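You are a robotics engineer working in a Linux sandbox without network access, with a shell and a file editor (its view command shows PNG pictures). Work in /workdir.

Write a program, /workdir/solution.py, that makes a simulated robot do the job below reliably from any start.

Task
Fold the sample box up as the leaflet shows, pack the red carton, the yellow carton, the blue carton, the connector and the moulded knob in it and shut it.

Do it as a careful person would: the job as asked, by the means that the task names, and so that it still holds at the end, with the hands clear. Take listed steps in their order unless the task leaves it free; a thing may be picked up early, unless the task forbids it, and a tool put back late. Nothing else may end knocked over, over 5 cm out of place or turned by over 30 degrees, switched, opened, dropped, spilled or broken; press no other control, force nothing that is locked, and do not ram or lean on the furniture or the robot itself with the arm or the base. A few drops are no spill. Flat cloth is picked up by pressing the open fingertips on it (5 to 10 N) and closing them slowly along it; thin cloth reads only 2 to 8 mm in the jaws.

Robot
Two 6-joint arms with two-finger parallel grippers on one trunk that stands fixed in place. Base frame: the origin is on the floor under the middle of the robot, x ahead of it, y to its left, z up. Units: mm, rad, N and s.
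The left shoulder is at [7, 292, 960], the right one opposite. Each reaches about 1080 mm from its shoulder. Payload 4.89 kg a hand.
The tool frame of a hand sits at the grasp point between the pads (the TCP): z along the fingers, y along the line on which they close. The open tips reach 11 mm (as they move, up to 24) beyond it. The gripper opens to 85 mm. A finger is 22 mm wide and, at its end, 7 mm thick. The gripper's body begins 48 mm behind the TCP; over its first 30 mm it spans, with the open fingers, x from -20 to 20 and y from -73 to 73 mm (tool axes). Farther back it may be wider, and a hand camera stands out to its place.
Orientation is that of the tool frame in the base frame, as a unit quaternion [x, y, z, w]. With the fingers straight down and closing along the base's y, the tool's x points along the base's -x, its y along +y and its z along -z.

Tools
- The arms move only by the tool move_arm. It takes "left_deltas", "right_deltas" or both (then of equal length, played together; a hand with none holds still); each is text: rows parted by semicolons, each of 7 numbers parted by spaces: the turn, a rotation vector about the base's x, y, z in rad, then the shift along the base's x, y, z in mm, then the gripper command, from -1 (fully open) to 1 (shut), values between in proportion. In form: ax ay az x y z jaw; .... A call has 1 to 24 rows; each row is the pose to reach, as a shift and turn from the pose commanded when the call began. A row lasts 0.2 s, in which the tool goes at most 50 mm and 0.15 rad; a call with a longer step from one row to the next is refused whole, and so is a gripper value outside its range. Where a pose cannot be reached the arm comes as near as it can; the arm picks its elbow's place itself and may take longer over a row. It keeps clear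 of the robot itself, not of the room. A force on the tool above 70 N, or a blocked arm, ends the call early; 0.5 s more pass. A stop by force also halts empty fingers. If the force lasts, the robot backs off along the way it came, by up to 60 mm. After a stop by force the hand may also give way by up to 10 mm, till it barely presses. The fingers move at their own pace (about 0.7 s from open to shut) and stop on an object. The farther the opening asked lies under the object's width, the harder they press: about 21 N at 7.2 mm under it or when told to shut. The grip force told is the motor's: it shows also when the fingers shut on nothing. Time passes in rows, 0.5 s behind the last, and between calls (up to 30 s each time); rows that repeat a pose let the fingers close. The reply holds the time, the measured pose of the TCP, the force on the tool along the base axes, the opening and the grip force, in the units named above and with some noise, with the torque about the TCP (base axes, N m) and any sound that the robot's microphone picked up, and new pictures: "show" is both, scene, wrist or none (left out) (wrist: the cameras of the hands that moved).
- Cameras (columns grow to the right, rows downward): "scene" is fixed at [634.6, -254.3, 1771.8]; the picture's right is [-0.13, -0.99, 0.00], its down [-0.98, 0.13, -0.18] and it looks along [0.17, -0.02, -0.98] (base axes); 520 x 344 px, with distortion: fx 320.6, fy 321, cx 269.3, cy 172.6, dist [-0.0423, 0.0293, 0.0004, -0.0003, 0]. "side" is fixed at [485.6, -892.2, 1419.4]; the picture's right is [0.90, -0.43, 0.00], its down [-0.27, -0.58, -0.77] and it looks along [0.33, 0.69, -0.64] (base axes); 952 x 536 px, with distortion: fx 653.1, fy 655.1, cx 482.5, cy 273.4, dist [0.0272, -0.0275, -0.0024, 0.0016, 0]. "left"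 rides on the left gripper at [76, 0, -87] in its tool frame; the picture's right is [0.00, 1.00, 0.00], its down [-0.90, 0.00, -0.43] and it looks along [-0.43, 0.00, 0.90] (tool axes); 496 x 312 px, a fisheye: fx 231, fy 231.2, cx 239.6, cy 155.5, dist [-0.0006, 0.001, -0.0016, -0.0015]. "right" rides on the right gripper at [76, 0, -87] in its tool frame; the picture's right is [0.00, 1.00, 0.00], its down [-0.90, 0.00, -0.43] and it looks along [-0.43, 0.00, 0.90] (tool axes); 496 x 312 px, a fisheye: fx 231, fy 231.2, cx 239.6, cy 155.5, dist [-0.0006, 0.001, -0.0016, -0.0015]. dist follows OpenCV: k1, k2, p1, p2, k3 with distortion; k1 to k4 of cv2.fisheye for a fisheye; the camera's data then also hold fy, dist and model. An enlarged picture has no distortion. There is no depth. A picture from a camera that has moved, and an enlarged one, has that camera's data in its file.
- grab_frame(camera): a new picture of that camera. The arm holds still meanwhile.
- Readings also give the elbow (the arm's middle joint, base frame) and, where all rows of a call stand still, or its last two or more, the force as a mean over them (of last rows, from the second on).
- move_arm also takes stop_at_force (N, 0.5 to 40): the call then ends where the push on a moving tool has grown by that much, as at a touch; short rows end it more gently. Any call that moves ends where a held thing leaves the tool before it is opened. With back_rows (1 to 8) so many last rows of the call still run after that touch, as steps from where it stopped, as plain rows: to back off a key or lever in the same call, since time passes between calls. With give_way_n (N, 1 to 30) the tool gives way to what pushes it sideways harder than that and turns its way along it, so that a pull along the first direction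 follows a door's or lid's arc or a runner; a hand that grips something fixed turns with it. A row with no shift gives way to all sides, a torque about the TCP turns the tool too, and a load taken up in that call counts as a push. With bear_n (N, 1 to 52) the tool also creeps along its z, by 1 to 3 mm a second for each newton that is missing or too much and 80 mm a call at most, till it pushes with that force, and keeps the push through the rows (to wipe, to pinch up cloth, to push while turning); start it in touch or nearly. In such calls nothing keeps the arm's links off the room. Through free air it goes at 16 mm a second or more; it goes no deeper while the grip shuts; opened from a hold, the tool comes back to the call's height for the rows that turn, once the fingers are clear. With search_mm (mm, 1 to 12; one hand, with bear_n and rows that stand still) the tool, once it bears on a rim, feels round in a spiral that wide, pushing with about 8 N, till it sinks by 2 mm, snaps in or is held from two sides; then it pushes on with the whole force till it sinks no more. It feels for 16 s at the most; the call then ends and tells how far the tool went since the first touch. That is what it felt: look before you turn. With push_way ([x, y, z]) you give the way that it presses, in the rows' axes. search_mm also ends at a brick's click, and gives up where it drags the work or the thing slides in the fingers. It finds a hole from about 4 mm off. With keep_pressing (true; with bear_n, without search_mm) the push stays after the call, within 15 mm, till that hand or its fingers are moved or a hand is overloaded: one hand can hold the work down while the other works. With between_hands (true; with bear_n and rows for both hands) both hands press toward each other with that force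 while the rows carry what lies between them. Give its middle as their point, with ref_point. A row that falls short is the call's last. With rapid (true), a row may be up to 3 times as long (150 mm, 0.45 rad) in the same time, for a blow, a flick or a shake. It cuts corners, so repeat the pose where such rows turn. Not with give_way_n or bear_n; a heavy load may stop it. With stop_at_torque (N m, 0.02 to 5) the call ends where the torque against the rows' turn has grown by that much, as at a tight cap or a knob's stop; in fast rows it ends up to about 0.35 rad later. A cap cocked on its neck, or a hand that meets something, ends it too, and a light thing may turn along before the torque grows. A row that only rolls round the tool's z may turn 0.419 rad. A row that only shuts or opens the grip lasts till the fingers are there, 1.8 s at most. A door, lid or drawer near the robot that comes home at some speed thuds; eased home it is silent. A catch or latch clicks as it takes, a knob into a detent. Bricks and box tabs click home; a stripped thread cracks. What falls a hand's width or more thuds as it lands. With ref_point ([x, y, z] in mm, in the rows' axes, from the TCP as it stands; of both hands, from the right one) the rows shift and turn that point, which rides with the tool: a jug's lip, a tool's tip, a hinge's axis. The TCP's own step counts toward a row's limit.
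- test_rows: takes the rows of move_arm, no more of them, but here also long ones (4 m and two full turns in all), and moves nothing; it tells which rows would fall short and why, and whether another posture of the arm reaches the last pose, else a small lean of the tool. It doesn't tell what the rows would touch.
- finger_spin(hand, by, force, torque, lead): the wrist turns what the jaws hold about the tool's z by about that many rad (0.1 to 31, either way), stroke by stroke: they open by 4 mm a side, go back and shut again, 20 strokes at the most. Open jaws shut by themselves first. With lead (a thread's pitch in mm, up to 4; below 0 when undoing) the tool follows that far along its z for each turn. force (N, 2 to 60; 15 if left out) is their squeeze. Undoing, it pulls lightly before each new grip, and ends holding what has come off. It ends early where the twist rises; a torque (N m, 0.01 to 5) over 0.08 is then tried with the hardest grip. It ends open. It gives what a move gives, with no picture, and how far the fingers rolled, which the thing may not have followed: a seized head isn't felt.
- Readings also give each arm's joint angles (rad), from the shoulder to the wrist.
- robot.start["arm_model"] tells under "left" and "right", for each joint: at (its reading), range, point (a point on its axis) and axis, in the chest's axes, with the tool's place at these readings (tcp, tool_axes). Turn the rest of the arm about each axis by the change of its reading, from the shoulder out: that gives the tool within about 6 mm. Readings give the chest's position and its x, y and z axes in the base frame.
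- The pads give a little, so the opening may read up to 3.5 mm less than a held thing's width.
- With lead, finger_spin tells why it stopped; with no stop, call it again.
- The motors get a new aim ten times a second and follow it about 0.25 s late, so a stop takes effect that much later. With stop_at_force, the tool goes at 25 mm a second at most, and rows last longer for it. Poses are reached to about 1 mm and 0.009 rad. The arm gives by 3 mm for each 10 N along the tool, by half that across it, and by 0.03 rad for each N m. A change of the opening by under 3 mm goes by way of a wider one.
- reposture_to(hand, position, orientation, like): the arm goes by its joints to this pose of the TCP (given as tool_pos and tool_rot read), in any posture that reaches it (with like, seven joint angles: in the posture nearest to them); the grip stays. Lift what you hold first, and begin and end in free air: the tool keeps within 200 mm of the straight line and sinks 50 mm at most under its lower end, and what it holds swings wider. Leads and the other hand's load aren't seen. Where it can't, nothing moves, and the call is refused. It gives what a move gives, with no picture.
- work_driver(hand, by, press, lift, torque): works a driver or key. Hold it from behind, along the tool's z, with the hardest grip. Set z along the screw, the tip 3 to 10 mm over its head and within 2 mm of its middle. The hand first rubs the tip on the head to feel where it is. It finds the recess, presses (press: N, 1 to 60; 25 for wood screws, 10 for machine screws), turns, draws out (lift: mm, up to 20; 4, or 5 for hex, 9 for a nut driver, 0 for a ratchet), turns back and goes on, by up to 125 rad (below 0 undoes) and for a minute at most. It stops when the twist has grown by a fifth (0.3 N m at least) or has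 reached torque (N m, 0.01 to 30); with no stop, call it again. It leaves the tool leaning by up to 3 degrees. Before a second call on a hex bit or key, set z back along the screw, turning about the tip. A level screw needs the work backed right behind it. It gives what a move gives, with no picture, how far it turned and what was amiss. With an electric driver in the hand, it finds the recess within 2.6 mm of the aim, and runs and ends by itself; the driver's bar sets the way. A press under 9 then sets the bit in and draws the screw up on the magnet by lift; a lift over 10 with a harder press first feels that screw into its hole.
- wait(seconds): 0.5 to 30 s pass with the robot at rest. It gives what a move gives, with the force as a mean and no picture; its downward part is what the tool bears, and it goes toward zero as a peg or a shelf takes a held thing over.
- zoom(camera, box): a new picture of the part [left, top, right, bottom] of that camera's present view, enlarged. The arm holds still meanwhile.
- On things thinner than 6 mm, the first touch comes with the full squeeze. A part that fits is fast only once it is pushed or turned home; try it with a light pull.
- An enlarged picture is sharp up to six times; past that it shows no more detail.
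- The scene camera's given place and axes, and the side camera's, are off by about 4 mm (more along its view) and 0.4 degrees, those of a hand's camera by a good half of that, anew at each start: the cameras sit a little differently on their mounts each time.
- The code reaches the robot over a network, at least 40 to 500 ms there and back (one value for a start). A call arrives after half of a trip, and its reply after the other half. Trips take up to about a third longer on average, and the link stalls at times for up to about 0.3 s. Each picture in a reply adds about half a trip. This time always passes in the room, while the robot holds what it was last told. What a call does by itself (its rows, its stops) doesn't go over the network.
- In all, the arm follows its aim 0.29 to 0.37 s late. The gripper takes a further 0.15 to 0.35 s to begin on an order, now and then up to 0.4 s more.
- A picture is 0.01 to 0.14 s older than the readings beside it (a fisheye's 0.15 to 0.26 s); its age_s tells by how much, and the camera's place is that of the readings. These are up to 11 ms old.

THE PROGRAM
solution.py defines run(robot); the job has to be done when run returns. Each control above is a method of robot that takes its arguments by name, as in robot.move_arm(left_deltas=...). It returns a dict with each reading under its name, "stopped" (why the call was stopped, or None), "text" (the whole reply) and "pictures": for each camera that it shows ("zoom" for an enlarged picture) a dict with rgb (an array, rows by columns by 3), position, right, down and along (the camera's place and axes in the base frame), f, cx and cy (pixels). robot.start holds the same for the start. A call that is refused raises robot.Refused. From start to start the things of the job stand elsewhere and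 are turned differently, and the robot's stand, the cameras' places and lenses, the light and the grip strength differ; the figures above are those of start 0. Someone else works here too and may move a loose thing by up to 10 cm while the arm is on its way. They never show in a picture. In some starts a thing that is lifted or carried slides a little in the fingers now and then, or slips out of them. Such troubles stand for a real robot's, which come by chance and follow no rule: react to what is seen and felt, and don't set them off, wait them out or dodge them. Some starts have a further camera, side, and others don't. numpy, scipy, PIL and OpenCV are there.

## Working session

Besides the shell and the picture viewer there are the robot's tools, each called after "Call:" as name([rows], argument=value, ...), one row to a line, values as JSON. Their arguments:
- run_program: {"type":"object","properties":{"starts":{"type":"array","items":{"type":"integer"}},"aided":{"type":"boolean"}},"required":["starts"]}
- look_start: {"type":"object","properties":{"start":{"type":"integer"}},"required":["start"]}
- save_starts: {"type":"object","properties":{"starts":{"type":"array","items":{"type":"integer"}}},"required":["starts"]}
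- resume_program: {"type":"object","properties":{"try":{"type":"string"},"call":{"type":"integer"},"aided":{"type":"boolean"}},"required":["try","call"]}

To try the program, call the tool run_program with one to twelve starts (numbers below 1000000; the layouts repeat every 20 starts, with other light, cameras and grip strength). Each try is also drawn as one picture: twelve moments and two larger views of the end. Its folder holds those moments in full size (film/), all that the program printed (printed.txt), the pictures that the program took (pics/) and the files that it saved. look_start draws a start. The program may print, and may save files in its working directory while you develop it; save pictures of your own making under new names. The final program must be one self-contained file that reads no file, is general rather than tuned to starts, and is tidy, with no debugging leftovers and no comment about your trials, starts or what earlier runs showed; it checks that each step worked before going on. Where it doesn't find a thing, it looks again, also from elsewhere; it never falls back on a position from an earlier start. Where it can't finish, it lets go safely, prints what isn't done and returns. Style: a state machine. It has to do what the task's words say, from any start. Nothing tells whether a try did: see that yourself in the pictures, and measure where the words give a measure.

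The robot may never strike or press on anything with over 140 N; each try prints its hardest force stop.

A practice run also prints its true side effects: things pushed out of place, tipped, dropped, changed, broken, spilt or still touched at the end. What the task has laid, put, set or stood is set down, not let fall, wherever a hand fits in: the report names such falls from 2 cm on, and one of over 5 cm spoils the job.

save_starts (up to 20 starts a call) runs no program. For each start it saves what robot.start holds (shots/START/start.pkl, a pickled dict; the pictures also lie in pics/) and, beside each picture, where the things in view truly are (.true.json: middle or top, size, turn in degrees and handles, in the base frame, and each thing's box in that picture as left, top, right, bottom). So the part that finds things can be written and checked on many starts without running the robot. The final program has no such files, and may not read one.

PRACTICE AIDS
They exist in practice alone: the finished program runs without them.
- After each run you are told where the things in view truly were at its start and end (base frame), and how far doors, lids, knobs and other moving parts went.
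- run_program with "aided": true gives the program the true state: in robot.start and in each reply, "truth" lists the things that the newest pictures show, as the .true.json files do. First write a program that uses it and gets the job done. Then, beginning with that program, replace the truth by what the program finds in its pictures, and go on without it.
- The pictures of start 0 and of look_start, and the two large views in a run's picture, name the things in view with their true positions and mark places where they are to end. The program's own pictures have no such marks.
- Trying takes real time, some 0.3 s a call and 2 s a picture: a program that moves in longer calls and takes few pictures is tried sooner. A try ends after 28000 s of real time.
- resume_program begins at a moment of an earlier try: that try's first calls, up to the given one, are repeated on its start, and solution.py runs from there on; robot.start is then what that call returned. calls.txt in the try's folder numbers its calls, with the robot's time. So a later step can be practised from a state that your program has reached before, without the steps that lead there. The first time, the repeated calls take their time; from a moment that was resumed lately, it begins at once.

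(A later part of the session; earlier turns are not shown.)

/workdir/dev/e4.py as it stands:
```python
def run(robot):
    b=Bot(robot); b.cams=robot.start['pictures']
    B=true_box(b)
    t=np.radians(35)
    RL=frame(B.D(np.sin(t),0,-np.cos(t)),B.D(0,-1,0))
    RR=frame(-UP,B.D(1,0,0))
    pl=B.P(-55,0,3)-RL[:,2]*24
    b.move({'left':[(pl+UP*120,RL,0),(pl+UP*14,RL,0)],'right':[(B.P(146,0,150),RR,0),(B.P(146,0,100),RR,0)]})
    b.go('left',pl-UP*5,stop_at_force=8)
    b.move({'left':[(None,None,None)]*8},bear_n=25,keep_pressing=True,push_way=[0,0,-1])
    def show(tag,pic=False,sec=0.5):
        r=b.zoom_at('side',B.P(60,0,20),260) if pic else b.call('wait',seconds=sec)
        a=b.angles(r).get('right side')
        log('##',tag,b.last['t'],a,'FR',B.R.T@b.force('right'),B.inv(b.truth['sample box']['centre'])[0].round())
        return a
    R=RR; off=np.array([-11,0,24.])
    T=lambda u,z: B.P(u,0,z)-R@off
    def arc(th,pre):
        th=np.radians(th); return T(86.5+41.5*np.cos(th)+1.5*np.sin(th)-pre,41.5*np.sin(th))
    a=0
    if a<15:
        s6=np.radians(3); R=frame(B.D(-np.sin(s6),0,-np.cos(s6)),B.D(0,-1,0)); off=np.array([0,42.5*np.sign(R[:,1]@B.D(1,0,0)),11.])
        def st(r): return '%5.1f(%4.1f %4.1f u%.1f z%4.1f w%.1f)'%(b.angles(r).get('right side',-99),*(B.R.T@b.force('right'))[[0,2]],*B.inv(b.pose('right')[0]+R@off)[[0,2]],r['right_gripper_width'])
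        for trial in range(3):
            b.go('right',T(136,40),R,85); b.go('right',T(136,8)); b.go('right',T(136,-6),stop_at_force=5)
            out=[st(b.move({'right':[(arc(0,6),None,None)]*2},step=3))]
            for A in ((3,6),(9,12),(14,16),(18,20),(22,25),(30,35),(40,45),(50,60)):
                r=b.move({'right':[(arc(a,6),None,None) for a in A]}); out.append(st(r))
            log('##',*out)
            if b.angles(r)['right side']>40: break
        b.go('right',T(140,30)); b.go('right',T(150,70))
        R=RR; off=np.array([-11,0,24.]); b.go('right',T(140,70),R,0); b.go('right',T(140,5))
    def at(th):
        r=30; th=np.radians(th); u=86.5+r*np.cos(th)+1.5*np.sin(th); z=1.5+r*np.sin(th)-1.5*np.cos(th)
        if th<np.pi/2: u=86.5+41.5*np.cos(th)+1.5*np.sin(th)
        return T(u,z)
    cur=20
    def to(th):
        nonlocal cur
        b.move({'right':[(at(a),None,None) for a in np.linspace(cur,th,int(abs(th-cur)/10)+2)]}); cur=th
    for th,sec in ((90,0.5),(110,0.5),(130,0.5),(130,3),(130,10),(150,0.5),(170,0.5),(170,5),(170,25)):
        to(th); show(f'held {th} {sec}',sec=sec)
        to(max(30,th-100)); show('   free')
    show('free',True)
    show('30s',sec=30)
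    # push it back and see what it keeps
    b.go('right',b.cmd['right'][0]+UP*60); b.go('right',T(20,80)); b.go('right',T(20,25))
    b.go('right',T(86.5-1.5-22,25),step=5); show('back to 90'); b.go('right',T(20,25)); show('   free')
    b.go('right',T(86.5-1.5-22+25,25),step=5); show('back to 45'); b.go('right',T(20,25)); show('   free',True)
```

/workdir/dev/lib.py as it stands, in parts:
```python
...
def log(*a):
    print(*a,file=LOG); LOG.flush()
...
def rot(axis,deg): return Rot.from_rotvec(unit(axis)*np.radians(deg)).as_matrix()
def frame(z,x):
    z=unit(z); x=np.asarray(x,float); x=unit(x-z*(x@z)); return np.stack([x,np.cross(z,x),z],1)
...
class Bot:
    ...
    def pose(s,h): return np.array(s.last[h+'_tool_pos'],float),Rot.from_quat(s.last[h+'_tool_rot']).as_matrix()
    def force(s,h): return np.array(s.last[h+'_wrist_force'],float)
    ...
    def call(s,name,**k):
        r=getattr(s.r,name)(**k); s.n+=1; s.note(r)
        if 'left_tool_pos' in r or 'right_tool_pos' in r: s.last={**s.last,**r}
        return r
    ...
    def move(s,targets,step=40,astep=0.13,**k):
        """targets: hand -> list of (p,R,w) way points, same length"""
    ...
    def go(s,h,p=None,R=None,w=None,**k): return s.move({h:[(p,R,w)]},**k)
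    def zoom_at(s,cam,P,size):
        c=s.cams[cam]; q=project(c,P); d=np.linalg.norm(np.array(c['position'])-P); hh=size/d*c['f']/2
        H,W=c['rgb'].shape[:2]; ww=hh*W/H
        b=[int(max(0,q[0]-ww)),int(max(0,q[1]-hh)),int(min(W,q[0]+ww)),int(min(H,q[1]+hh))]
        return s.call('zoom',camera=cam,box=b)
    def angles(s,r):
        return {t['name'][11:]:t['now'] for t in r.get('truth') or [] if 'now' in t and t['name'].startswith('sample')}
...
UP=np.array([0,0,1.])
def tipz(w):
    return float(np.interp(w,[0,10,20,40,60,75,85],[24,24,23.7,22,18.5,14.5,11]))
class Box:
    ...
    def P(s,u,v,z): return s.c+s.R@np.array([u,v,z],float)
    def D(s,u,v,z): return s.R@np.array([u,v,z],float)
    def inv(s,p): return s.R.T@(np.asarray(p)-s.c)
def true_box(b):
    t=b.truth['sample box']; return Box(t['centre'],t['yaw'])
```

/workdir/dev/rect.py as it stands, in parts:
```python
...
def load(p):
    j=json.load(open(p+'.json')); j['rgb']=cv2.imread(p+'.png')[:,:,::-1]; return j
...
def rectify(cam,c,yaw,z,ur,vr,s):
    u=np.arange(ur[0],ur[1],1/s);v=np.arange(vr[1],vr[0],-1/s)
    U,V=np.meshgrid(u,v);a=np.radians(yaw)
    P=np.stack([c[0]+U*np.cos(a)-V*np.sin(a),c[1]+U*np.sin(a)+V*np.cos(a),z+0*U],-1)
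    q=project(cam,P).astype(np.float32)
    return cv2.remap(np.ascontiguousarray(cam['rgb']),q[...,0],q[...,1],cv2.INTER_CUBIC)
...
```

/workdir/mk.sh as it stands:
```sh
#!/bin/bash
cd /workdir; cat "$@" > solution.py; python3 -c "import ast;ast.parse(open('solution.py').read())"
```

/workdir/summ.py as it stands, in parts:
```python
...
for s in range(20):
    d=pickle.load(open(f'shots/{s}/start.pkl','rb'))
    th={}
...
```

```bash
cd /workdir
python3 - <<'E'
s=open('dev/e4.py').read()
s=s.replace("bear_n=25","bear_n=40").replace("arc(0,6)","arc(0,11)").replace("arc(a,6)","arc(a,11 if a<26 else 4 if a<41 else 1)")
s=s.replace("((3,6),(9,12),(14,16),(18,20),(22,25),(30,35),(40,45),(50,60))","((3,6,9,12),(15,18,21,25),(30,35,40),(45,50,60))")
s=s.replace("            if b.angles(r)['right side']>40: break\n","            if b.angles(r)['right side']>40: break\n        else: return\n")
s=s.replace("((90,0.5),(110,0.5),(130,0.5),(130,3),(130,10),(150,0.5),(170,0.5),(170,5),(170,25))","((90,0.5),(110,0.5),(130,0.5),(130,3),(130,10),(150,0.5),(170,0.5),(170,5))")
s=s.replace("show('30s',sec=30)","show('10s',sec=10)")
open('dev/e4.py','w').write(s)
E
./mk.sh dev/lib.py dev/e4.py
```

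```text
(no output)
```

Call:
run_program(starts=[8], aided=true)

```text
start 8: the program ran to its end; ended at 48 s after 27 calls; force stops 0; side effects: sb box is still touched; picture: runs/012_start8/film.png
truly, at the start (base frame, mm): sample box middle [744.0, -184.0, 741.0], turned -94.0 degrees; red carton middle [942.0, -517.0, 748.0], turned -93.0 degrees; sample box inside top [745.0, -184.0, 743.0], turned -94.0 degrees; yellow carton middle [650.0, -349.0, 748.0], turned -66.0 degrees; blue carton middle [853.0, -366.0, 748.0], turned -17.0 degrees; connector middle [943.0, -33.0, 748.0], turned 4.0 degrees; moulded knob middle [761.0, 34.0, 748.0], turned 83.0 degrees; sample box left front ear middle [665.0, -71.0, 741.0], turned to -0.0 degrees (shut 90.0, open 0.0); sample box right front ear middle [650.0, -285.0, 741.0], turned to -0.0 degrees (shut 90.0, open 0.0); sample box left side middle [752.0, -77.0, 741.0], turned to 0.0 degrees (shut 90.0, open 0.0); sample box inner wall middle [612.0, -175.0, 741.0], turned to 0.0 degrees (shut 90.0, open 0.0); sample box wall top middle [635.0, -176.0, 741.0], turned to -0.0 degrees (shut 90.0, open 0.0); sample box right side middle [736.0, -291.0, 741.0], turned to 0.0 degrees (shut 90.0, open 0.0); sample box front wall middle [659.0, -178.0, 741.0], turned to -0.0 degrees (shut 90.0, open 0.0); sample box right back ear middle [820.0, -297.0, 741.0], turned to 0.0 degrees (shut 90.0, open 0.0); sample box left back ear middle [835.0, -84.0, 741.0], turned to 0.0 degrees (shut 90.0, open 0.0)
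truly, at the end (base frame, mm): sample box middle [746.0, -182.0, 741.0], turned -95.0 degrees; red carton middle [942.0, -517.0, 748.0], turned -93.0 degrees; sample box inside top [748.0, -182.0, 743.0], turned -95.0 degrees; yellow carton middle [650.0, -349.0, 748.0], turned -66.0 degrees; blue carton middle [853.0, -366.0, 748.0], turned -17.0 degrees; connector middle [943.0, -33.0, 748.0], turned 4.0 degrees; moulded knob middle [761.0, 34.0, 748.0], turned 83.0 degrees; sample box left side middle [754.0, -75.0, 741.0], turned to 0.2 degrees (shut 90.0, open 0.0); sample box right side middle [737.0, -289.0, 746.0], turned to 11.6 degrees (shut 90.0, open 0.0); sample box left back ear middle [838.0, -83.0, 742.0], turned to 0.2 degrees (shut 90.0, open 0.0); sample box left front ear middle [668.0, -69.0, 742.0], turned to 0.0 degrees (shut 90.0, open 0.0); sample box right front ear middle [651.0, -282.0, 746.0], turned to -0.0 degrees (shut 90.0, open 0.0); sample box right back ear middle [821.0, -295.0, 746.0], turned to 0.1 degrees (shut 90.0, open 0.0); sample box front wall middle [661.0, -176.0, 742.0], turned to 0.1 degrees (shut 90.0, open 0.0); sample box back wall middle [830.0, -189.0, 741.0], turned to 0.2 degrees (shut 90.0, open 0.0); sample box wall top middle [638.0, -174.0, 742.0], turned to -0.0 degrees (shut 90.0, open 0.0)
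truly, parts that move: sample box left front ear turns from 90 (shut) to 0 (open) degrees: -0 at the start, -0 to -0 on the way, 0 at the end; sample box right front ear turns from 90 (shut) to 0 (open) degrees: -0 at the start, -0 to -0 on the way, -0 at the end; sample box left side turns from 90 (shut) to 0 (open) degrees: 0 at the start, 0 to 0.2 on the way, 0.2 at the end; sample box inner wall turns from 90 (shut) to 0 (open) degrees: 0 at the start, 0 to 0 on the way, 0 at the end; sample box wall top turns from 90 (shut) to 0 (open) degrees: -0 at the start, -0 to -0 on the way, -0 at the end; sample box right side turns from 90 (shut) to 0 (open) degrees: 0 at the start, 0 to 33.6 on the way, 11.6 at the end; sample box front wall turns from 90 (shut) to 0 (open) degrees: -0 at the start, -0 to 0.1 on the way, 0.1 at the end; sample box right back ear turns from 90 (shut) to 0 (open) degrees: 0 at the start, 0 to 0.1 on the way, 0.1 at the end
```

```bash
cd /workdir; d=$(ls -d runs/*|tail -1); grep -E '^(##|touch|edge)' $d/log.txt;ls $d/pics | grep zoom.png
```

```text
##  -0.0( 0.9  2.9 u117.9 z 2.5 w85.2)   0.0(-0.5  0.0 u117.9 z 9.6 w84.8)   0.0( 0.1  0.1 u115.5 z18.8 w85.1)   0.0(-0.7  1.3 u116.0 z28.4 w85.1)   0.0(-0.0  0.3 u108.3 z36.6 w85.1)
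##   1.5(21.0  0.5 u124.7 z 0.6 w85.6)  12.8(18.8  0.5 u123.3 z 8.7 w85.6)  28.5(14.7  3.8 u119.1 z19.0 w85.6)   8.5(-0.0 -0.2 u114.9 z26.7 w85.3)   8.5( 0.5  0.0 u107.2 z35.9 w85.3)
##   8.6(13.1  0.9 u124.2 z-0.2 w85.5)  20.2(11.5  1.7 u122.3 z 7.9 w85.5)  33.6( 6.7 -0.9 u118.4 z16.9 w85.4)  11.6( 0.2 -0.2 u117.6 z26.1 w85.4)  11.6( 1.4  0.2 u109.4 z34.8 w85.4)
```

```bash
cd /workdir
python3 - <<'E'
s=open('dev/e4.py').read()
a=s.index("            out=[st("); e=s.index("            log('##',*out)")
s=s[:a]+"""            out=[st(b.move({'right':[(arc(0,6),None,None)]*2},step=3))]
            for A in (((121.5,2),(120.5,4),(119,6),(117,9),(114,12)),((110,15),(105,18),(100,20))):
                r=b.move({'right':[(T(*a),None,None) for a in A]}); out.append(st(r))
"""+s[e:]
s=s.replace("b.go('right',T(140,30)); b.go('right',T(150,70))","b.move({'right':[(T(140,20),None,None),(T(150,70),None,None)]})")
s=s.replace("b.go('right',T(140,70),R,0); b.go('right',T(140,5))","b.move({'right':[(T(140,70),R,0),(T(140,8),R,0)]})")
s=s.replace("to(max(30,th-100)); show('   free')","to(max(30,th-85)); log('## free',b.angles(b.last)['right side'])")
open('dev/e4.py','w').write(s)
E
./mk.sh dev/lib.py dev/e4.py
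```

```text
(no output)
```

Call:
run_program(starts=[8], aided=true)

```text
start 8: the program ran to its end; ended at 143 s after 60 calls; force stops 0; side effects: sb box is still touched; picture: runs/013_start8/film.png
truly, at the start (base frame, mm): sample box middle [744.0, -184.0, 741.0], turned -94.0 degrees; red carton middle [942.0, -517.0, 748.0], turned -93.0 degrees; sample box inside top [745.0, -184.0, 743.0], turned -94.0 degrees; yellow carton middle [650.0, -349.0, 748.0], turned -66.0 degrees; blue carton middle [853.0, -366.0, 748.0], turned -17.0 degrees; connector middle [943.0, -33.0, 748.0], turned 4.0 degrees; moulded knob middle [761.0, 34.0, 748.0], turned 83.0 degrees; sample box left front ear middle [665.0, -71.0, 741.0], turned to -0.0 degrees (shut 90.0, open 0.0); sample box right front ear middle [650.0, -285.0, 741.0], turned to -0.0 degrees (shut 90.0, open 0.0); sample box left side middle [752.0, -77.0, 741.0], turned to 0.0 degrees (shut 90.0, open 0.0); sample box inner wall middle [612.0, -175.0, 741.0], turned to 0.0 degrees (shut 90.0, open 0.0); sample box wall top middle [635.0, -176.0, 741.0], turned to -0.0 degrees (shut 90.0, open 0.0); sample box right side middle [736.0, -291.0, 741.0], turned to 0.0 degrees (shut 90.0, open 0.0); sample box front wall middle [659.0, -178.0, 741.0], turned to -0.0 degrees (shut 90.0, open 0.0); sample box right back ear middle [820.0, -297.0, 741.0], turned to 0.0 degrees (shut 90.0, open 0.0); sample box left back ear middle [835.0, -84.0, 741.0], turned to 0.0 degrees (shut 90.0, open 0.0)
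truly, at the end (base frame, mm): sample box middle [747.0, -183.0, 741.0], turned -94.0 degrees; red carton middle [942.0, -517.0, 748.0], turned -93.0 degrees; sample box inside top [749.0, -183.0, 743.0], turned -94.0 degrees; yellow carton middle [650.0, -349.0, 748.0], turned -66.0 degrees; blue carton middle [853.0, -366.0, 748.0], turned -17.0 degrees; connector middle [943.0, -33.0, 748.0], turned 4.0 degrees; moulded knob middle [761.0, 34.0, 748.0], turned 83.0 degrees; sample box left side middle [755.0, -76.0, 742.0], turned to 0.3 degrees (shut 90.0, open 0.0); sample box right side middle [739.0, -289.0, 747.0], turned to 15.9 degrees (shut 90.0, open 0.0); sample box left back ear middle [839.0, -83.0, 742.0], turned to 0.2 degrees (shut 90.0, open 0.0); sample box left front ear middle [669.0, -70.0, 742.0], turned to 0.0 degrees (shut 90.0, open 0.0); sample box front wall middle [662.0, -177.0, 742.0], turned to 0.1 degrees (shut 90.0, open 0.0); sample box back wall middle [832.0, -189.0, 741.0], turned to 0.2 degrees (shut 90.0, open 0.0); sample box right front ear middle [653.0, -282.0, 747.0], turned to -0.0 degrees (shut 90.0, open 0.0); sample box wall top middle [639.0, -175.0, 742.0], turned to -0.0 degrees (shut 90.0, open 0.0); sample box right back ear middle [823.0, -295.0, 747.0], turned to 0.1 degrees (shut 90.0, open 0.0)
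truly, parts that move: sample box left front ear turns from 90 (shut) to 0 (open) degrees: -0 at the start, -0 to -0 on the way, 0 at the end; sample box right front ear turns from 90 (shut) to 0 (open) degrees: -0 at the start, -0 to -0 on the way, -0 at the end; sample box left side turns from 90 (shut) to 0 (open) degrees: 0 at the start, 0 to 0.3 on the way, 0.3 at the end; sample box inner wall turns from 90 (shut) to 0 (open) degrees: 0 at the start, 0 to 0 on the way, 0 at the end; sample box wall top turns from 90 (shut) to 0 (open) degrees: -0 at the start, -0 to -0 on the way, -0 at the end; sample box right side turns from 90 (shut) to 0 (open) degrees: 0 at the start, -0.1 to 46.3 on the way, 15.9 at the end; sample box front wall turns from 90 (shut) to 0 (open) degrees: -0 at the start, -0 to 0.1 on the way, 0.1 at the end; sample box right back ear turns from 90 (shut) to 0 (open) degrees: 0 at the start, 0 to 0.1 on the way, 0.1 at the end
```

```bash
cd /workdir; d=$(ls -d runs/*|tail -1); grep -E '^(##|touch|edge)' $d/log.txt;ls $d/pics | grep zoom.png
```

```text
##  -0.0( 0.9  2.8 u123.2 z 2.5 w85.2)   0.0(-0.6  0.0 u115.3 z13.0 w85.2)   0.0(-0.0 -0.1 u101.1 z21.3 w84.7)
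##  -0.1( 1.8  4.3 u123.2 z 2.7 w85.4)   0.0(-0.2  0.8 u114.6 z13.0 w85.4)   0.0(-0.5 -0.3 u100.6 z21.3 w85.0)
##  -0.0(13.1  3.5 u127.3 z-0.3 w85.6)  14.8(22.4  1.0 u123.2 z10.0 w85.6)  46.3(25.6 20.3 u110.1 z27.6 w85.6)
## held 90 0.5 47.8 19.4 FR [-0.6 -0.   0.1] -3.0
## free 16.9
## held 110 0.5 54.2 16.9 FR [-0.8  1.3  0.7] -2.0
## free 15.9
## held 130 0.5 61.5 15.9 FR [-0.5 -0.6  0.9] -2.0
## free 15.9
## held 130 3 70.8 15.9 FR [-0.   0.1 -0.7] -2.0
## free 15.9
## held 130 10 87.2 15.9 FR [-0.6  0.5  0.3] -2.0
## free 15.9
## held 150 0.5 94.4 15.9 FR [ 1.  -0.7 -0.4] -2.0
## free 15.9
## held 170 0.5 101.7 15.9 FR [0.3 0.4 0.4] -1.0
## free 15.9
## held 170 5 113.1 15.9 FR [ 0.2  0.6 -0.7] -1.0
## free 15.9
## free 115.9 15.9 FR [ 0.  -0.6 -0.5] -1.0
## 10s 126.8 15.9 FR [-0.7  0.3 -0.2] -1.0
## back to 90 134.3 15.9 FR [-0.5 -0.1 -0.3] -1.0
##    free 136.8 15.9 FR [0.1 0.7 0.3] -1.0
## back to 45 141.6 15.9 FR [0.4 0.  0.6] -1.0
##    free 142.8 15.9 FR [-1.   0.2  0.1] -1.0
065_zoom.png
080_zoom.png
```

```bash
cd /workdir; cat > dev/e6.py <<'E'
def run(robot):
    b=Bot(robot); b.cams=robot.start['pictures']
    B=true_box(b)
    t=np.radians(35)
    RL=frame(B.D(np.sin(t),0,-np.cos(t)),B.D(0,-1,0))
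    s6=np.radians(3); R=frame(B.D(-np.sin(s6),0,-np.cos(s6)),B.D(0,-1,0)); off=np.array([0,42.5*np.sign(R[:,1]@B.D(1,0,0)),11.])
    du=0
    T=lambda u,z: B.P(u+du,0,z)-R@off
    pl=B.P(-55,0,3)-RL[:,2]*24
    b.move({'left':[(pl+UP*120,RL,0),(pl+UP*8,RL,0)],'right':[(T(134,150),R,85),(T(134,8),R,85)]})
    b.move({'left':[(None,None,None)]*8},bear_n=35,keep_pressing=True,push_way=[0,0,-1])
    def ang(): return b.angles(b.last).get('right side',-99)
    def st(): return '%5.1f(%4.1f %4.1f u%.1f z%4.1f)'%(ang(),*(B.R.T@b.force('right'))[[0,2]],*B.inv(b.pose('right')[0]+R@off)[[0,2]])
    def rad(th,pre):
        th=np.radians(th); return T(86.5+(41.5-pre)*np.cos(th),0.5+(41.5-pre)*np.sin(th))
    for trial in range(3):
        du=B.inv(b.truth['sample box']['centre'])[0]
        b.move({'right':[(T(134,20),R,85),(T(134,3),R,85)]}); b.go('right',T(134,-2.5),step=3)
        b.go('right',T(122,-2),step=3); out=[st()]
        b.move({'right':[(rad(a,7),None,None) for a in (0,4,8,12,16,20,24,28,32,36,40)]}); out.append(st())
        b.move({'right':[(T(135,20),None,None),(T(140,60),None,None)]}); out.append(st())
        log('##',*out)
        if ang()>10: break
    else: return
    R=frame(-UP,B.D(1,0,0)); off=np.array([-11,0,24.]); du=B.inv(b.truth['sample box']['centre'])[0]
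    b.move({'right':[(T(140,60),R,0),(T(135,3),R,0)]})
    def at(th):
        r=30; th=np.radians(th); u=86.5+r*np.cos(th)+1.5*np.sin(th); z=1.5+r*np.sin(th)-1.5*np.cos(th)
        if th<np.pi/2: u=86.5+41.5*np.cos(th)+1.5*np.sin(th); z=max(2,41.5*np.sin(th)-11)
        return T(u,z)
    cur=10
    def to(th):
        nonlocal cur
        b.move({'right':[(at(a),None,None) for a in np.linspace(cur,th,int(abs(th-cur)/10)+2)]}); cur=th
    for th,sec in ((90,0),(110,0),(130,0),(130,3),(130,10),(150,0),(170,0),(170,5)):
        to(th)
        if sec: b.call('wait',seconds=sec)
        a=st()
        if ang()<50: log('## fail',a); return
        to(max(30,th-95)); log('##',th,sec,a,'free',st())
    b.zoom_at('side',B.P(60,0,20),260)
    b.call('wait',seconds=8); log('## 8s',st())
    b.move({'right':[(b.cmd['right'][0]+UP*50,None,None),(T(30,80),None,None),(T(30,25),None,None)]})
    b.go('right',T(86.5-1.5-22+10,25),step=8); a=st(); b.go('right',T(30,25)); log('## back',a,st())
    b.go('right',T(86.5-1.5-22+25,25),step=8); a=st(); b.go('right',T(30,25)); log('## back',a,st())
E
./mk.sh dev/lib.py dev/e6.py
```

```text
(no output)
```

Call:
run_program(starts=[8], aided=true)

```text
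start 8: the program ran to its end; ended at 106 s after 34 calls; force stops 0; side effects: sb box is still touched; picture: runs/014_start8/film.png
truly, at the start (base frame, mm): sample box middle [744.0, -184.0, 741.0], turned -94.0 degrees; red carton middle [942.0, -517.0, 748.0], turned -93.0 degrees; sample box inside top [745.0, -184.0, 743.0], turned -94.0 degrees; yellow carton middle [650.0, -349.0, 748.0], turned -66.0 degrees; blue carton middle [853.0, -366.0, 748.0], turned -17.0 degrees; connector middle [943.0, -33.0, 748.0], turned 4.0 degrees; moulded knob middle [761.0, 34.0, 748.0], turned 83.0 degrees; sample box left front ear middle [665.0, -71.0, 741.0], turned to -0.0 degrees (shut 90.0, open 0.0); sample box right front ear middle [650.0, -285.0, 741.0], turned to -0.0 degrees (shut 90.0, open 0.0); sample box left side middle [752.0, -77.0, 741.0], turned to 0.0 degrees (shut 90.0, open 0.0); sample box inner wall middle [612.0, -175.0, 741.0], turned to 0.0 degrees (shut 90.0, open 0.0); sample box wall top middle [635.0, -176.0, 741.0], turned to -0.0 degrees (shut 90.0, open 0.0); sample box right side middle [736.0, -291.0, 741.0], turned to 0.0 degrees (shut 90.0, open 0.0); sample box front wall middle [659.0, -178.0, 741.0], turned to -0.0 degrees (shut 90.0, open 0.0); sample box right back ear middle [820.0, -297.0, 741.0], turned to 0.0 degrees (shut 90.0, open 0.0); sample box left back ear middle [835.0, -84.0, 741.0], turned to 0.0 degrees (shut 90.0, open 0.0)
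truly, at the end (base frame, mm): sample box middle [746.0, -190.0, 741.0], turned -94.0 degrees; red carton middle [942.0, -517.0, 748.0], turned -93.0 degrees; sample box inside top [748.0, -190.0, 743.0], turned -94.0 degrees; yellow carton middle [650.0, -349.0, 748.0], turned -66.0 degrees; blue carton middle [853.0, -366.0, 748.0], turned -17.0 degrees; connector middle [943.0, -33.0, 748.0], turned 4.0 degrees; moulded knob middle [761.0, 34.0, 748.0], turned 83.0 degrees; sample box left side middle [753.0, -83.0, 742.0], turned to 1.6 degrees (shut 90.0, open 0.0); sample box right side middle [740.0, -279.0, 762.0], turned to 80.0 degrees (shut 90.0, open 0.0); sample box left back ear middle [837.0, -89.0, 742.0], turned to 0.2 degrees (shut 90.0, open 0.0); sample box left front ear middle [667.0, -77.0, 742.0], turned to 0.1 degrees (shut 90.0, open 0.0); sample box front wall middle [661.0, -184.0, 742.0], turned to 0.5 degrees (shut 90.0, open 0.0); sample box back wall middle [831.0, -195.0, 742.0], turned to 0.5 degrees (shut 90.0, open 0.0); sample box right front ear middle [657.0, -287.0, 759.0], turned to -31.8 degrees (shut 90.0, open 0.0); sample box right back ear middle [819.0, -297.0, 759.0], turned to -32.3 degrees (shut 90.0, open 0.0); sample box wall top middle [638.0, -182.0, 742.0], turned to -0.0 degrees (shut 90.0, open 0.0)
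truly, parts that move: sample box left front ear turns from 90 (shut) to 0 (open) degrees: -0 at the start, -0 to 0.1 on the way, 0.1 at the end; sample box right front ear turns from 90 (shut) to 0 (open) degrees: -0 at the start, -74.5 to -0 on the way, -31.8 at the end; sample box left side turns from 90 (shut) to 0 (open) degrees: 0 at the start, 0 to 2.5 on the way, 1.6 at the end; sample box inner wall turns from 90 (shut) to 0 (open) degrees: 0 at the start, 0 to 0 on the way, 0 at the end; sample box wall top turns from 90 (shut) to 0 (open) degrees: -0 at the start, -0 to -0 on the way, -0 at the end; sample box right side turns from 90 (shut) to 0 (open) degrees: 0 at the start, 0 to 159.3 on the way, 80 at the end; sample box front wall turns from 90 (shut) to 0 (open) degrees: -0 at the start, -0 to 0.5 on the way, 0.5 at the end; sample box right back ear turns from 90 (shut) to 0 (open) degrees: 0 at the start, -74.5 to 0.1 on the way, -32.3 at the end
```

```bash
cd /workdir; d=$(ls -d runs/*|tail -1); grep -E '^(##|touch|edge)' $d/log.txt;ls $d/pics | grep zoom.png
```

```text
##  -0.0(15.4  3.5 u126.9 z-0.6)  37.3(13.1  5.0 u117.0 z23.9)  13.7(-0.2 -0.2 u140.1 z59.7)
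## 90 0  89.2( 2.5 -0.4 u87.7 z32.4) free  43.9(-0.2  0.1 u122.1 z 9.2)
## 110 0 107.7( 3.9 -0.1 u77.9 z30.4) free  54.1(-0.3  0.7 u121.5 z 9.8)
## 130 0 129.2( 3.1  1.6 u67.7 z25.5) free  65.9( 0.2  0.0 u120.0 z12.2)
## 130 3 130.2( 2.9  2.0 u67.1 z25.5) free  75.1( 0.3  0.6 u120.0 z11.9)
## 130 10 131.4( 3.3  1.5 u66.6 z25.4) free  78.0(-0.5  0.0 u120.5 z12.4)
## 150 0 140.5( 9.3  7.5 u62.9 z21.9) free  80.7( 0.7  0.3 u109.8 z23.0)
## 170 0 148.5(15.0 22.5 u60.2 z18.1) free  85.4( 0.3  0.3 u97.4 z28.9)
## 170 5 159.3( 4.6 11.8 u57.4 z13.2) free  94.3( 0.3 -0.8 u97.7 z29.2)
## 8s  94.3(-0.3 -0.2 u97.6 z29.2)
## back  78.9(-10.0  1.4 u67.9 z25.4)  81.6(-0.2 -0.8 u30.2 z23.8)
## back  62.6(-19.2  8.9 u78.9 z28.8)  80.0( 0.2 -0.2 u27.9 z25.3)
041_zoom.png
```

```bash
cd /workdir
for g in osmesa egl; do MUJOCO_GL=$g timeout 20 python3 -c "
import mujoco;print(mujoco.__version__)
m=mujoco.MjModel.from_xml_string('<mujoco><worldbody><geom size=\"1\"/></worldbody></mujoco>');r=mujoco.Renderer(m,100,100);print('ok')" 2>&1 | tail -1; done; python3 -c "import mujoco;print(mujoco.__version__)"
cat > dev/table.py <<'E'
import sys,pickle,json,glob,numpy as np,cv2
sys.path.insert(0,'dev'); from rect import *
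ims=[]
for s in (0,2,9,14,18,3):
    d=pickle.load(open(f'shots/{s}/start.pkl','rb'))
    im=rectify(d['pictures']['scene'],(0,0),-90,740,(-800,700),(200,1300),0.34).copy()
    for y in range(-600,801,200):
        x=int((800-y)*.34); im[::3,x]=(255,0,0); cv2.putText(im,str(y),(x,10),0,0.35,(255,255,0))
    for X in range(400,1300,200):
        y=int((1300-X)*.34); im[y,::3]=(255,0,0); cv2.putText(im,str(X),(0,y),0,0.35,(255,255,0))
    for by in (420,-420): cv2.circle(im,(int((800-by)*.34),int((1300-60)*.34)),int(905*.34),(0,255,0))
    cv2.putText(im,str(s),(450,360),0,0.7,(255,255,255)); ims.append(im)
cv2.imwrite('pics/tables.png',np.vstack([np.hstack(ims[:3]),np.hstack(ims[3:])])[:,:,::-1])
E
python3 dev/table.py
```

```text
AttributeError: 'NoneType' object has no attribute 'glGetError'
AttributeError: 'NoneType' object has no attribute 'eglQueryString'
3.10.0
```

View /workdir/pics/tables.png

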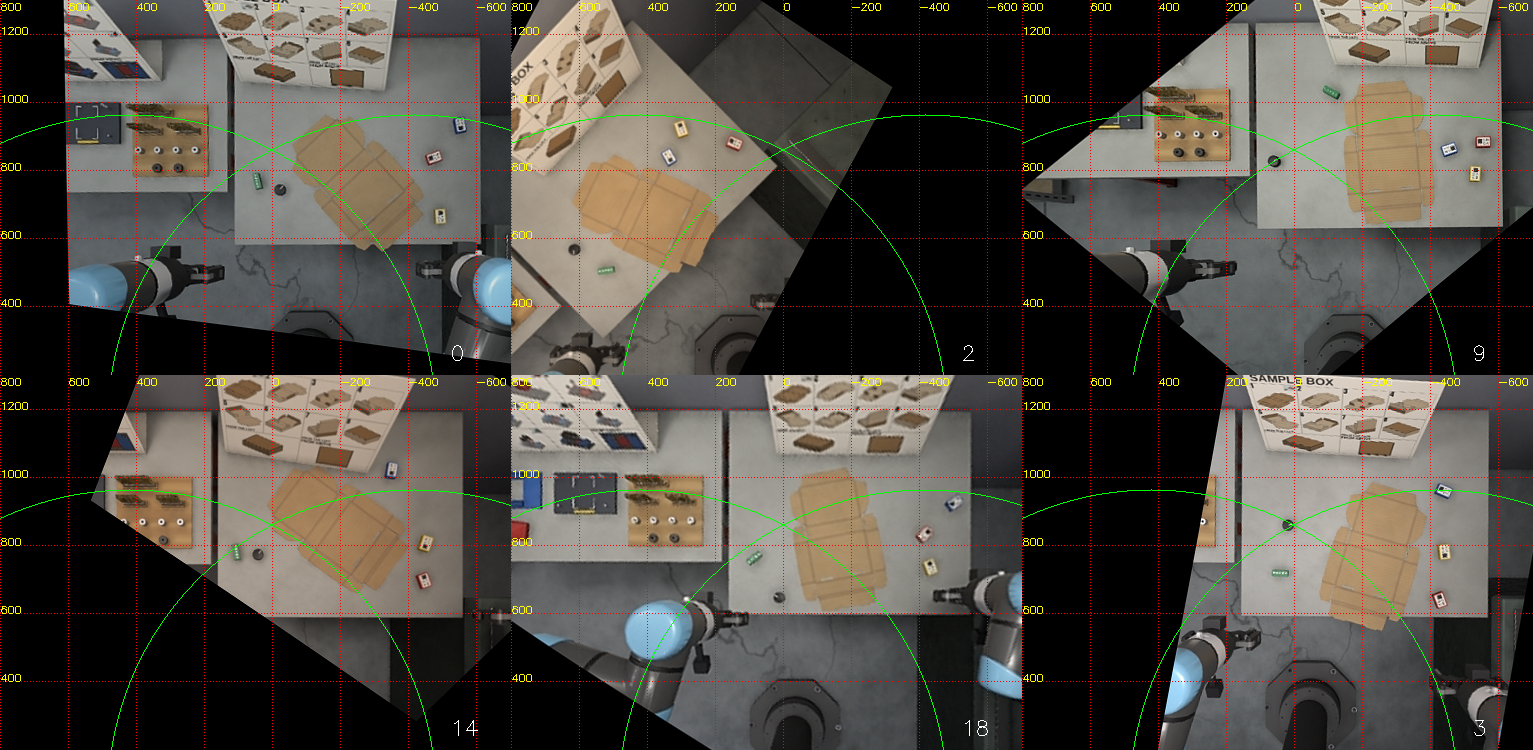

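```bash
cd /workdir
cat > dev/e7.py <<'E'
def pinch_pose(I,out,lean,w,cam):
    """I: world point of the inner pad's inner bottom edge; lean>0: outer finger higher"""
    l=np.radians(lean); y=out*np.cos(l)+UP*np.sin(l); z=-UP*np.cos(l)+out*np.sin(l)
    R=np.stack([np.cross(cam*y,z),cam*y,z],1)
    return I+y*w/2-z*tipz(w)+UP*7*max(0,np.sin(l)),R
def run(robot):
    b=Bot(robot); b.cams=robot.start['pictures']; h='right'
    B=true_box(b)
    # drag
    R=frame(-UP,B.D(0,-1,0)); p=B.P(0,0,3+tipz(60))
    b.move({h:[(p+UP*100,R,60),(p+UP*3,R,60)]}); b.go(h,p-UP*4,step=4)
    R2=rot(UP,6)@R; p2=p+np.array([-70,0,0])
    b.go(h,p2-UP*4,R2,step=15); b.go(h,p2+UP*50)
    log('## drag',B.c,b.truth['sample box'])
    def fold(name,hu,hv,ou,ov,L,top,P1,P2):
        B=true_box(b); H=B.P(hu,hv,0); out=B.D(ou,ov,0)
        cam=1 if np.cross(out,-UP)[0]-0.3*np.cross(out,-UP)[1]<0 else -1
        def st():
            p,R=b.pose(h); w=b.last[h+'_gripper_width']; y=R[:,1]*cam; t=p+R[:,2]*tipz(w); B2=true_box(b)
            f=lambda q:'(%.1f %.1f)'%((q-H)@out,q[2]-740)
            return '%s ang %s w%.1f g%.0f F(%.0f %.0f) I%s O%s box%s'%(name,b.angles(b.last).get(name),w,b.last[h+'_grip_force'],b.force(h)@out,b.force(h)[2],f(t-y*w/2),f(t+y*w/2),B.inv(B2.c)[:2].round())
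        def K(ai,z,lean,w,wc=None): return (*pinch_pose(H+out*ai+UP*z,out,lean,w,cam),w if wc is None else wc)
        ai=-10; w0=L+18; d=P1*0.3+0.8
        b.move({h:[K(ai,70,-2.5,w0),K(ai,8,-2.5,w0)]})
        b.move({h:[K(ai,3-d,-2.5,w0)]*2},step=4); log('##',st())
        w1=L+10
        b.rows({h:[K(ai,3-d,-2.5,w1,w1-7)]*3}); log('##',st())
        for A in ((4,8,12,16),(20,25,30,35,40)):
            rows=[]
            for th in A:
                t=np.radians(th); e=np.array([L*np.cos(t)-ai,L*np.sin(t)-3]); 
                rows.append(K(ai,3-d,np.degrees(np.arctan2(e[1],e[0]))+1,np.hypot(*e),w1-7 if th<18 else w1-11))
            b.rows({h:rows}); log('##',st())
        ai=-min(L+6,78-L); w0=L+6-ai; d=P2*0.3+0.8
        b.rows({h:[K(-10,3,25,w1+12)]*3})
        b.move({h:[K(-14,12,20,w1+20),K(ai,12,0,w0),K(ai,6,0,w0)]}); log('## free',st())
        b.move({h:[K(ai,3-d,0,w0)]*2},step=4); log('##',st())
        s=9; path=[]
        for th in np.arange(12,top+0.1,0.5):
            t=np.radians(th)
            at=lambda r:np.array([r*np.cos(t)+1.5*np.sin(t)-ai,1.5+r*np.sin(t)-1.5*np.cos(t)-3])
            e=at(L); D=np.hypot(*e); lean=max(0,np.degrees(np.arctan2(e[1],e[0])-np.arcsin(s/D))); w=e@[np.cos(np.radians(lean)),np.sin(np.radians(lean))]
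            if th>90+lean or th>125: e=at(L-s); lean=np.degrees(np.arctan2(e[1],e[0])); w=np.hypot(*e)
            path.append((lean,w))
        rows=[]; wc=w0; ll=0
        for i,(lean,w) in enumerate(path):
            step=wc-w>=3.6 and (w-path[-1][1]>=3.2 or i==len(path)-1)
            if step or abs(lean-ll)>2.5 or i==len(path)-1:
                if step: wc=w
                rows.append(K(ai,3-d,lean,wc)); ll=lean
        log('## rows',len(rows))
        n=(len(rows)+2)//3
        for a in range(0,len(rows),n): b.rows({h:rows[a:a+n]}); log('##',st())
        b.call('wait',seconds=4); log('## held',st())
        b.zoom_at('side',H+UP*30,230)
        b.move({h:[K(ai,3,ll,wc),K(ai,6,30,50),K(ai,25,25,60),K(ai,70,0,60)]}); log('## free',st())
    fold('right lid wing',81.8,180,1,0,33,165,25,18)
    fold('tuck flap',0,225,0,1,33,165,25,18)
    log('##',[n for n in b.truth])
    fold('right side',86.5,0,1,0,41.5,130,25,18)
    b.zoom_at('side',true_box(b).P(0,80,20),330)
E
./mk.sh dev/lib.py dev/e7.py
```

```text
(no output)
```

Call:
run_program(starts=[8], aided=true)

```text
start 8: the program crashed; ended at 17 s after 10 calls; force stops 0; side effects: sb box lid is still touched; picture: runs/015_start8/film.png
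truly, at the start (base frame, mm): sample box middle [744.0, -184.0, 741.0], turned -94.0 degrees; red carton middle [942.0, -517.0, 748.0], turned -93.0 degrees; sample box inside top [745.0, -184.0, 743.0], turned -94.0 degrees; yellow carton middle [650.0, -349.0, 748.0], turned -66.0 degrees; blue carton middle [853.0, -366.0, 748.0], turned -17.0 degrees; connector middle [943.0, -33.0, 748.0], turned 4.0 degrees; moulded knob middle [761.0, 34.0, 748.0], turned 83.0 degrees; sample box left front ear middle [665.0, -71.0, 741.0], turned to -0.0 degrees (shut 90.0, open 0.0); sample box right front ear middle [650.0, -285.0, 741.0], turned to -0.0 degrees (shut 90.0, open 0.0); sample box left side middle [752.0, -77.0, 741.0], turned to 0.0 degrees (shut 90.0, open 0.0); sample box inner wall middle [612.0, -175.0, 741.0], turned to 0.0 degrees (shut 90.0, open 0.0); sample box wall top middle [635.0, -176.0, 741.0], turned to -0.0 degrees (shut 90.0, open 0.0); sample box right side middle [736.0, -291.0, 741.0], turned to 0.0 degrees (shut 90.0, open 0.0); sample box front wall middle [659.0, -178.0, 741.0], turned to -0.0 degrees (shut 90.0, open 0.0); sample box right back ear middle [820.0, -297.0, 741.0], turned to 0.0 degrees (shut 90.0, open 0.0); sample box left back ear middle [835.0, -84.0, 741.0], turned to 0.0 degrees (shut 90.0, open 0.0)
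truly, at the end (base frame, mm): sample box middle [687.0, -181.0, 742.0], turned -89.0 degrees; red carton middle [942.0, -517.0, 748.0], turned -93.0 degrees; sample box inside top [688.0, -181.0, 743.0], turned -89.0 degrees; yellow carton middle [650.0, -349.0, 748.0], turned -66.0 degrees; blue carton middle [853.0, -366.0, 748.0], turned -17.0 degrees; connector middle [943.0, -33.0, 748.0], turned 4.0 degrees; moulded knob middle [761.0, 34.0, 748.0], turned 83.0 degrees; sample box right lid wing middle [855.0, -275.0, 742.0], turned to 2.0 degrees (shut 90.0, open 0.0); sample box lid middle [851.0, -178.0, 741.0], turned to 0.0 degrees (shut 90.0, open 0.0); sample box right back ear middle [773.0, -287.0, 742.0], turned to 0.4 degrees (shut 90.0, open 0.0); sample box lid flap middle [926.0, -177.0, 742.0], turned to 0.2 degrees (shut 90.0, open 0.0); sample box back wall middle [771.0, -180.0, 742.0], turned to -0.0 degrees (shut 90.0, open 0.0); sample box right side middle [689.0, -289.0, 742.0], turned to 0.5 degrees (shut 90.0, open 0.0); sample box left lid wing middle [852.0, -81.0, 742.0], turned to 0.0 degrees (shut 90.0, open 0.0); sample box left back ear middle [769.0, -73.0, 742.0], turned to 0.4 degrees (shut 90.0, open 0.0); sample box right front ear middle [602.0, -290.0, 742.0], turned to 0.1 degrees (shut 90.0, open 0.0)
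truly, parts that move: sample box left front ear turns from 90 (shut) to 0 (open) degrees: -0 at the start, -0 to 0.1 on the way, 0.1 at the end; sample box right front ear turns from 90 (shut) to 0 (open) degrees: -0 at the start, -0 to 0.1 on the way, 0.1 at the end; sample box left side turns from 90 (shut) to 0 (open) degrees: 0 at the start, 0 to 0.2 on the way, 0.2 at the end; sample box inner wall turns from 90 (shut) to 0 (open) degrees: 0 at the start, 0 to 0 on the way, -0 at the end; sample box wall top turns from 90 (shut) to 0 (open) degrees: -0 at the start, -0 to -0 on the way, -0 at the end; sample box right side turns from 90 (shut) to 0 (open) degrees: 0 at the start, 0 to 0.5 on the way, 0.5 at the end; sample box front wall turns from 90 (shut) to 0 (open) degrees: -0 at the start, -0 to 0.1 on the way, 0.1 at the end; sample box right back ear turns from 90 (shut) to 0 (open) degrees: 0 at the start, 0 to 0.4 on the way, 0.4 at the end
Traceback (most recent call last):
  File "solution.py", line 148, in run
    fold('right lid wing',81.8,180,1,0,33,165,25,18)
    ~~~~^^^^^^^^^^^^^^^^^^^^^^^^^^^^^^^^^^^^^^^^^^^^
  File "solution.py", line 126, in fold
    b.rows({h:[K(-10,3,25,w1+12)]*3})
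    ~~~~~~^^^^^^^^^^^^^^^^^^^^^^^^^^^
  File "solution.py", line 35, in rows
    r=s.call('move_arm',**a,**k)
  File "solution.py", line 25, in call
    r=getattr(s.r,name)(**k); s.n+=1; s.note(r)
Refused: row 1 steps farther than a row can; nothing moved
```

```bash
cd /workdir; d=$(ls -d runs/*|tail -1); grep -E '^(##|touch|edge)' $d/log.txt;ls $d/pics | grep zoom.png
```

```text
## drag [ 744. -184.  740.] {'name': 'sample box', 'centre': [687.0, -184.0, 741.0], 'size': [173.0, 128.0, 3.0], 'yaw': -90.0, 'tilt': 0, 'foot_top_z': [740.0, 743.0]}
## right lid wing ang 0.0 w52.1 g4 F(3 14) I(-10.4 3.2) O(41.7 1.0) box[0. 0.]
## right lid wing ang 0.6 w38.5 g13 F(4 17) I(-5.9 2.9) O(32.6 1.1) box[0. 0.]
## right lid wing ang 15.0 w37.2 g8 F(5 13) I(-6.2 3.4) O(30.5 9.2) box[-1.  0.]
## right lid wing ang 2.0 w31.6 g0 F(0 1) I(-6.9 3.3) O(23.7 11.1) box[-3.  0.]
```

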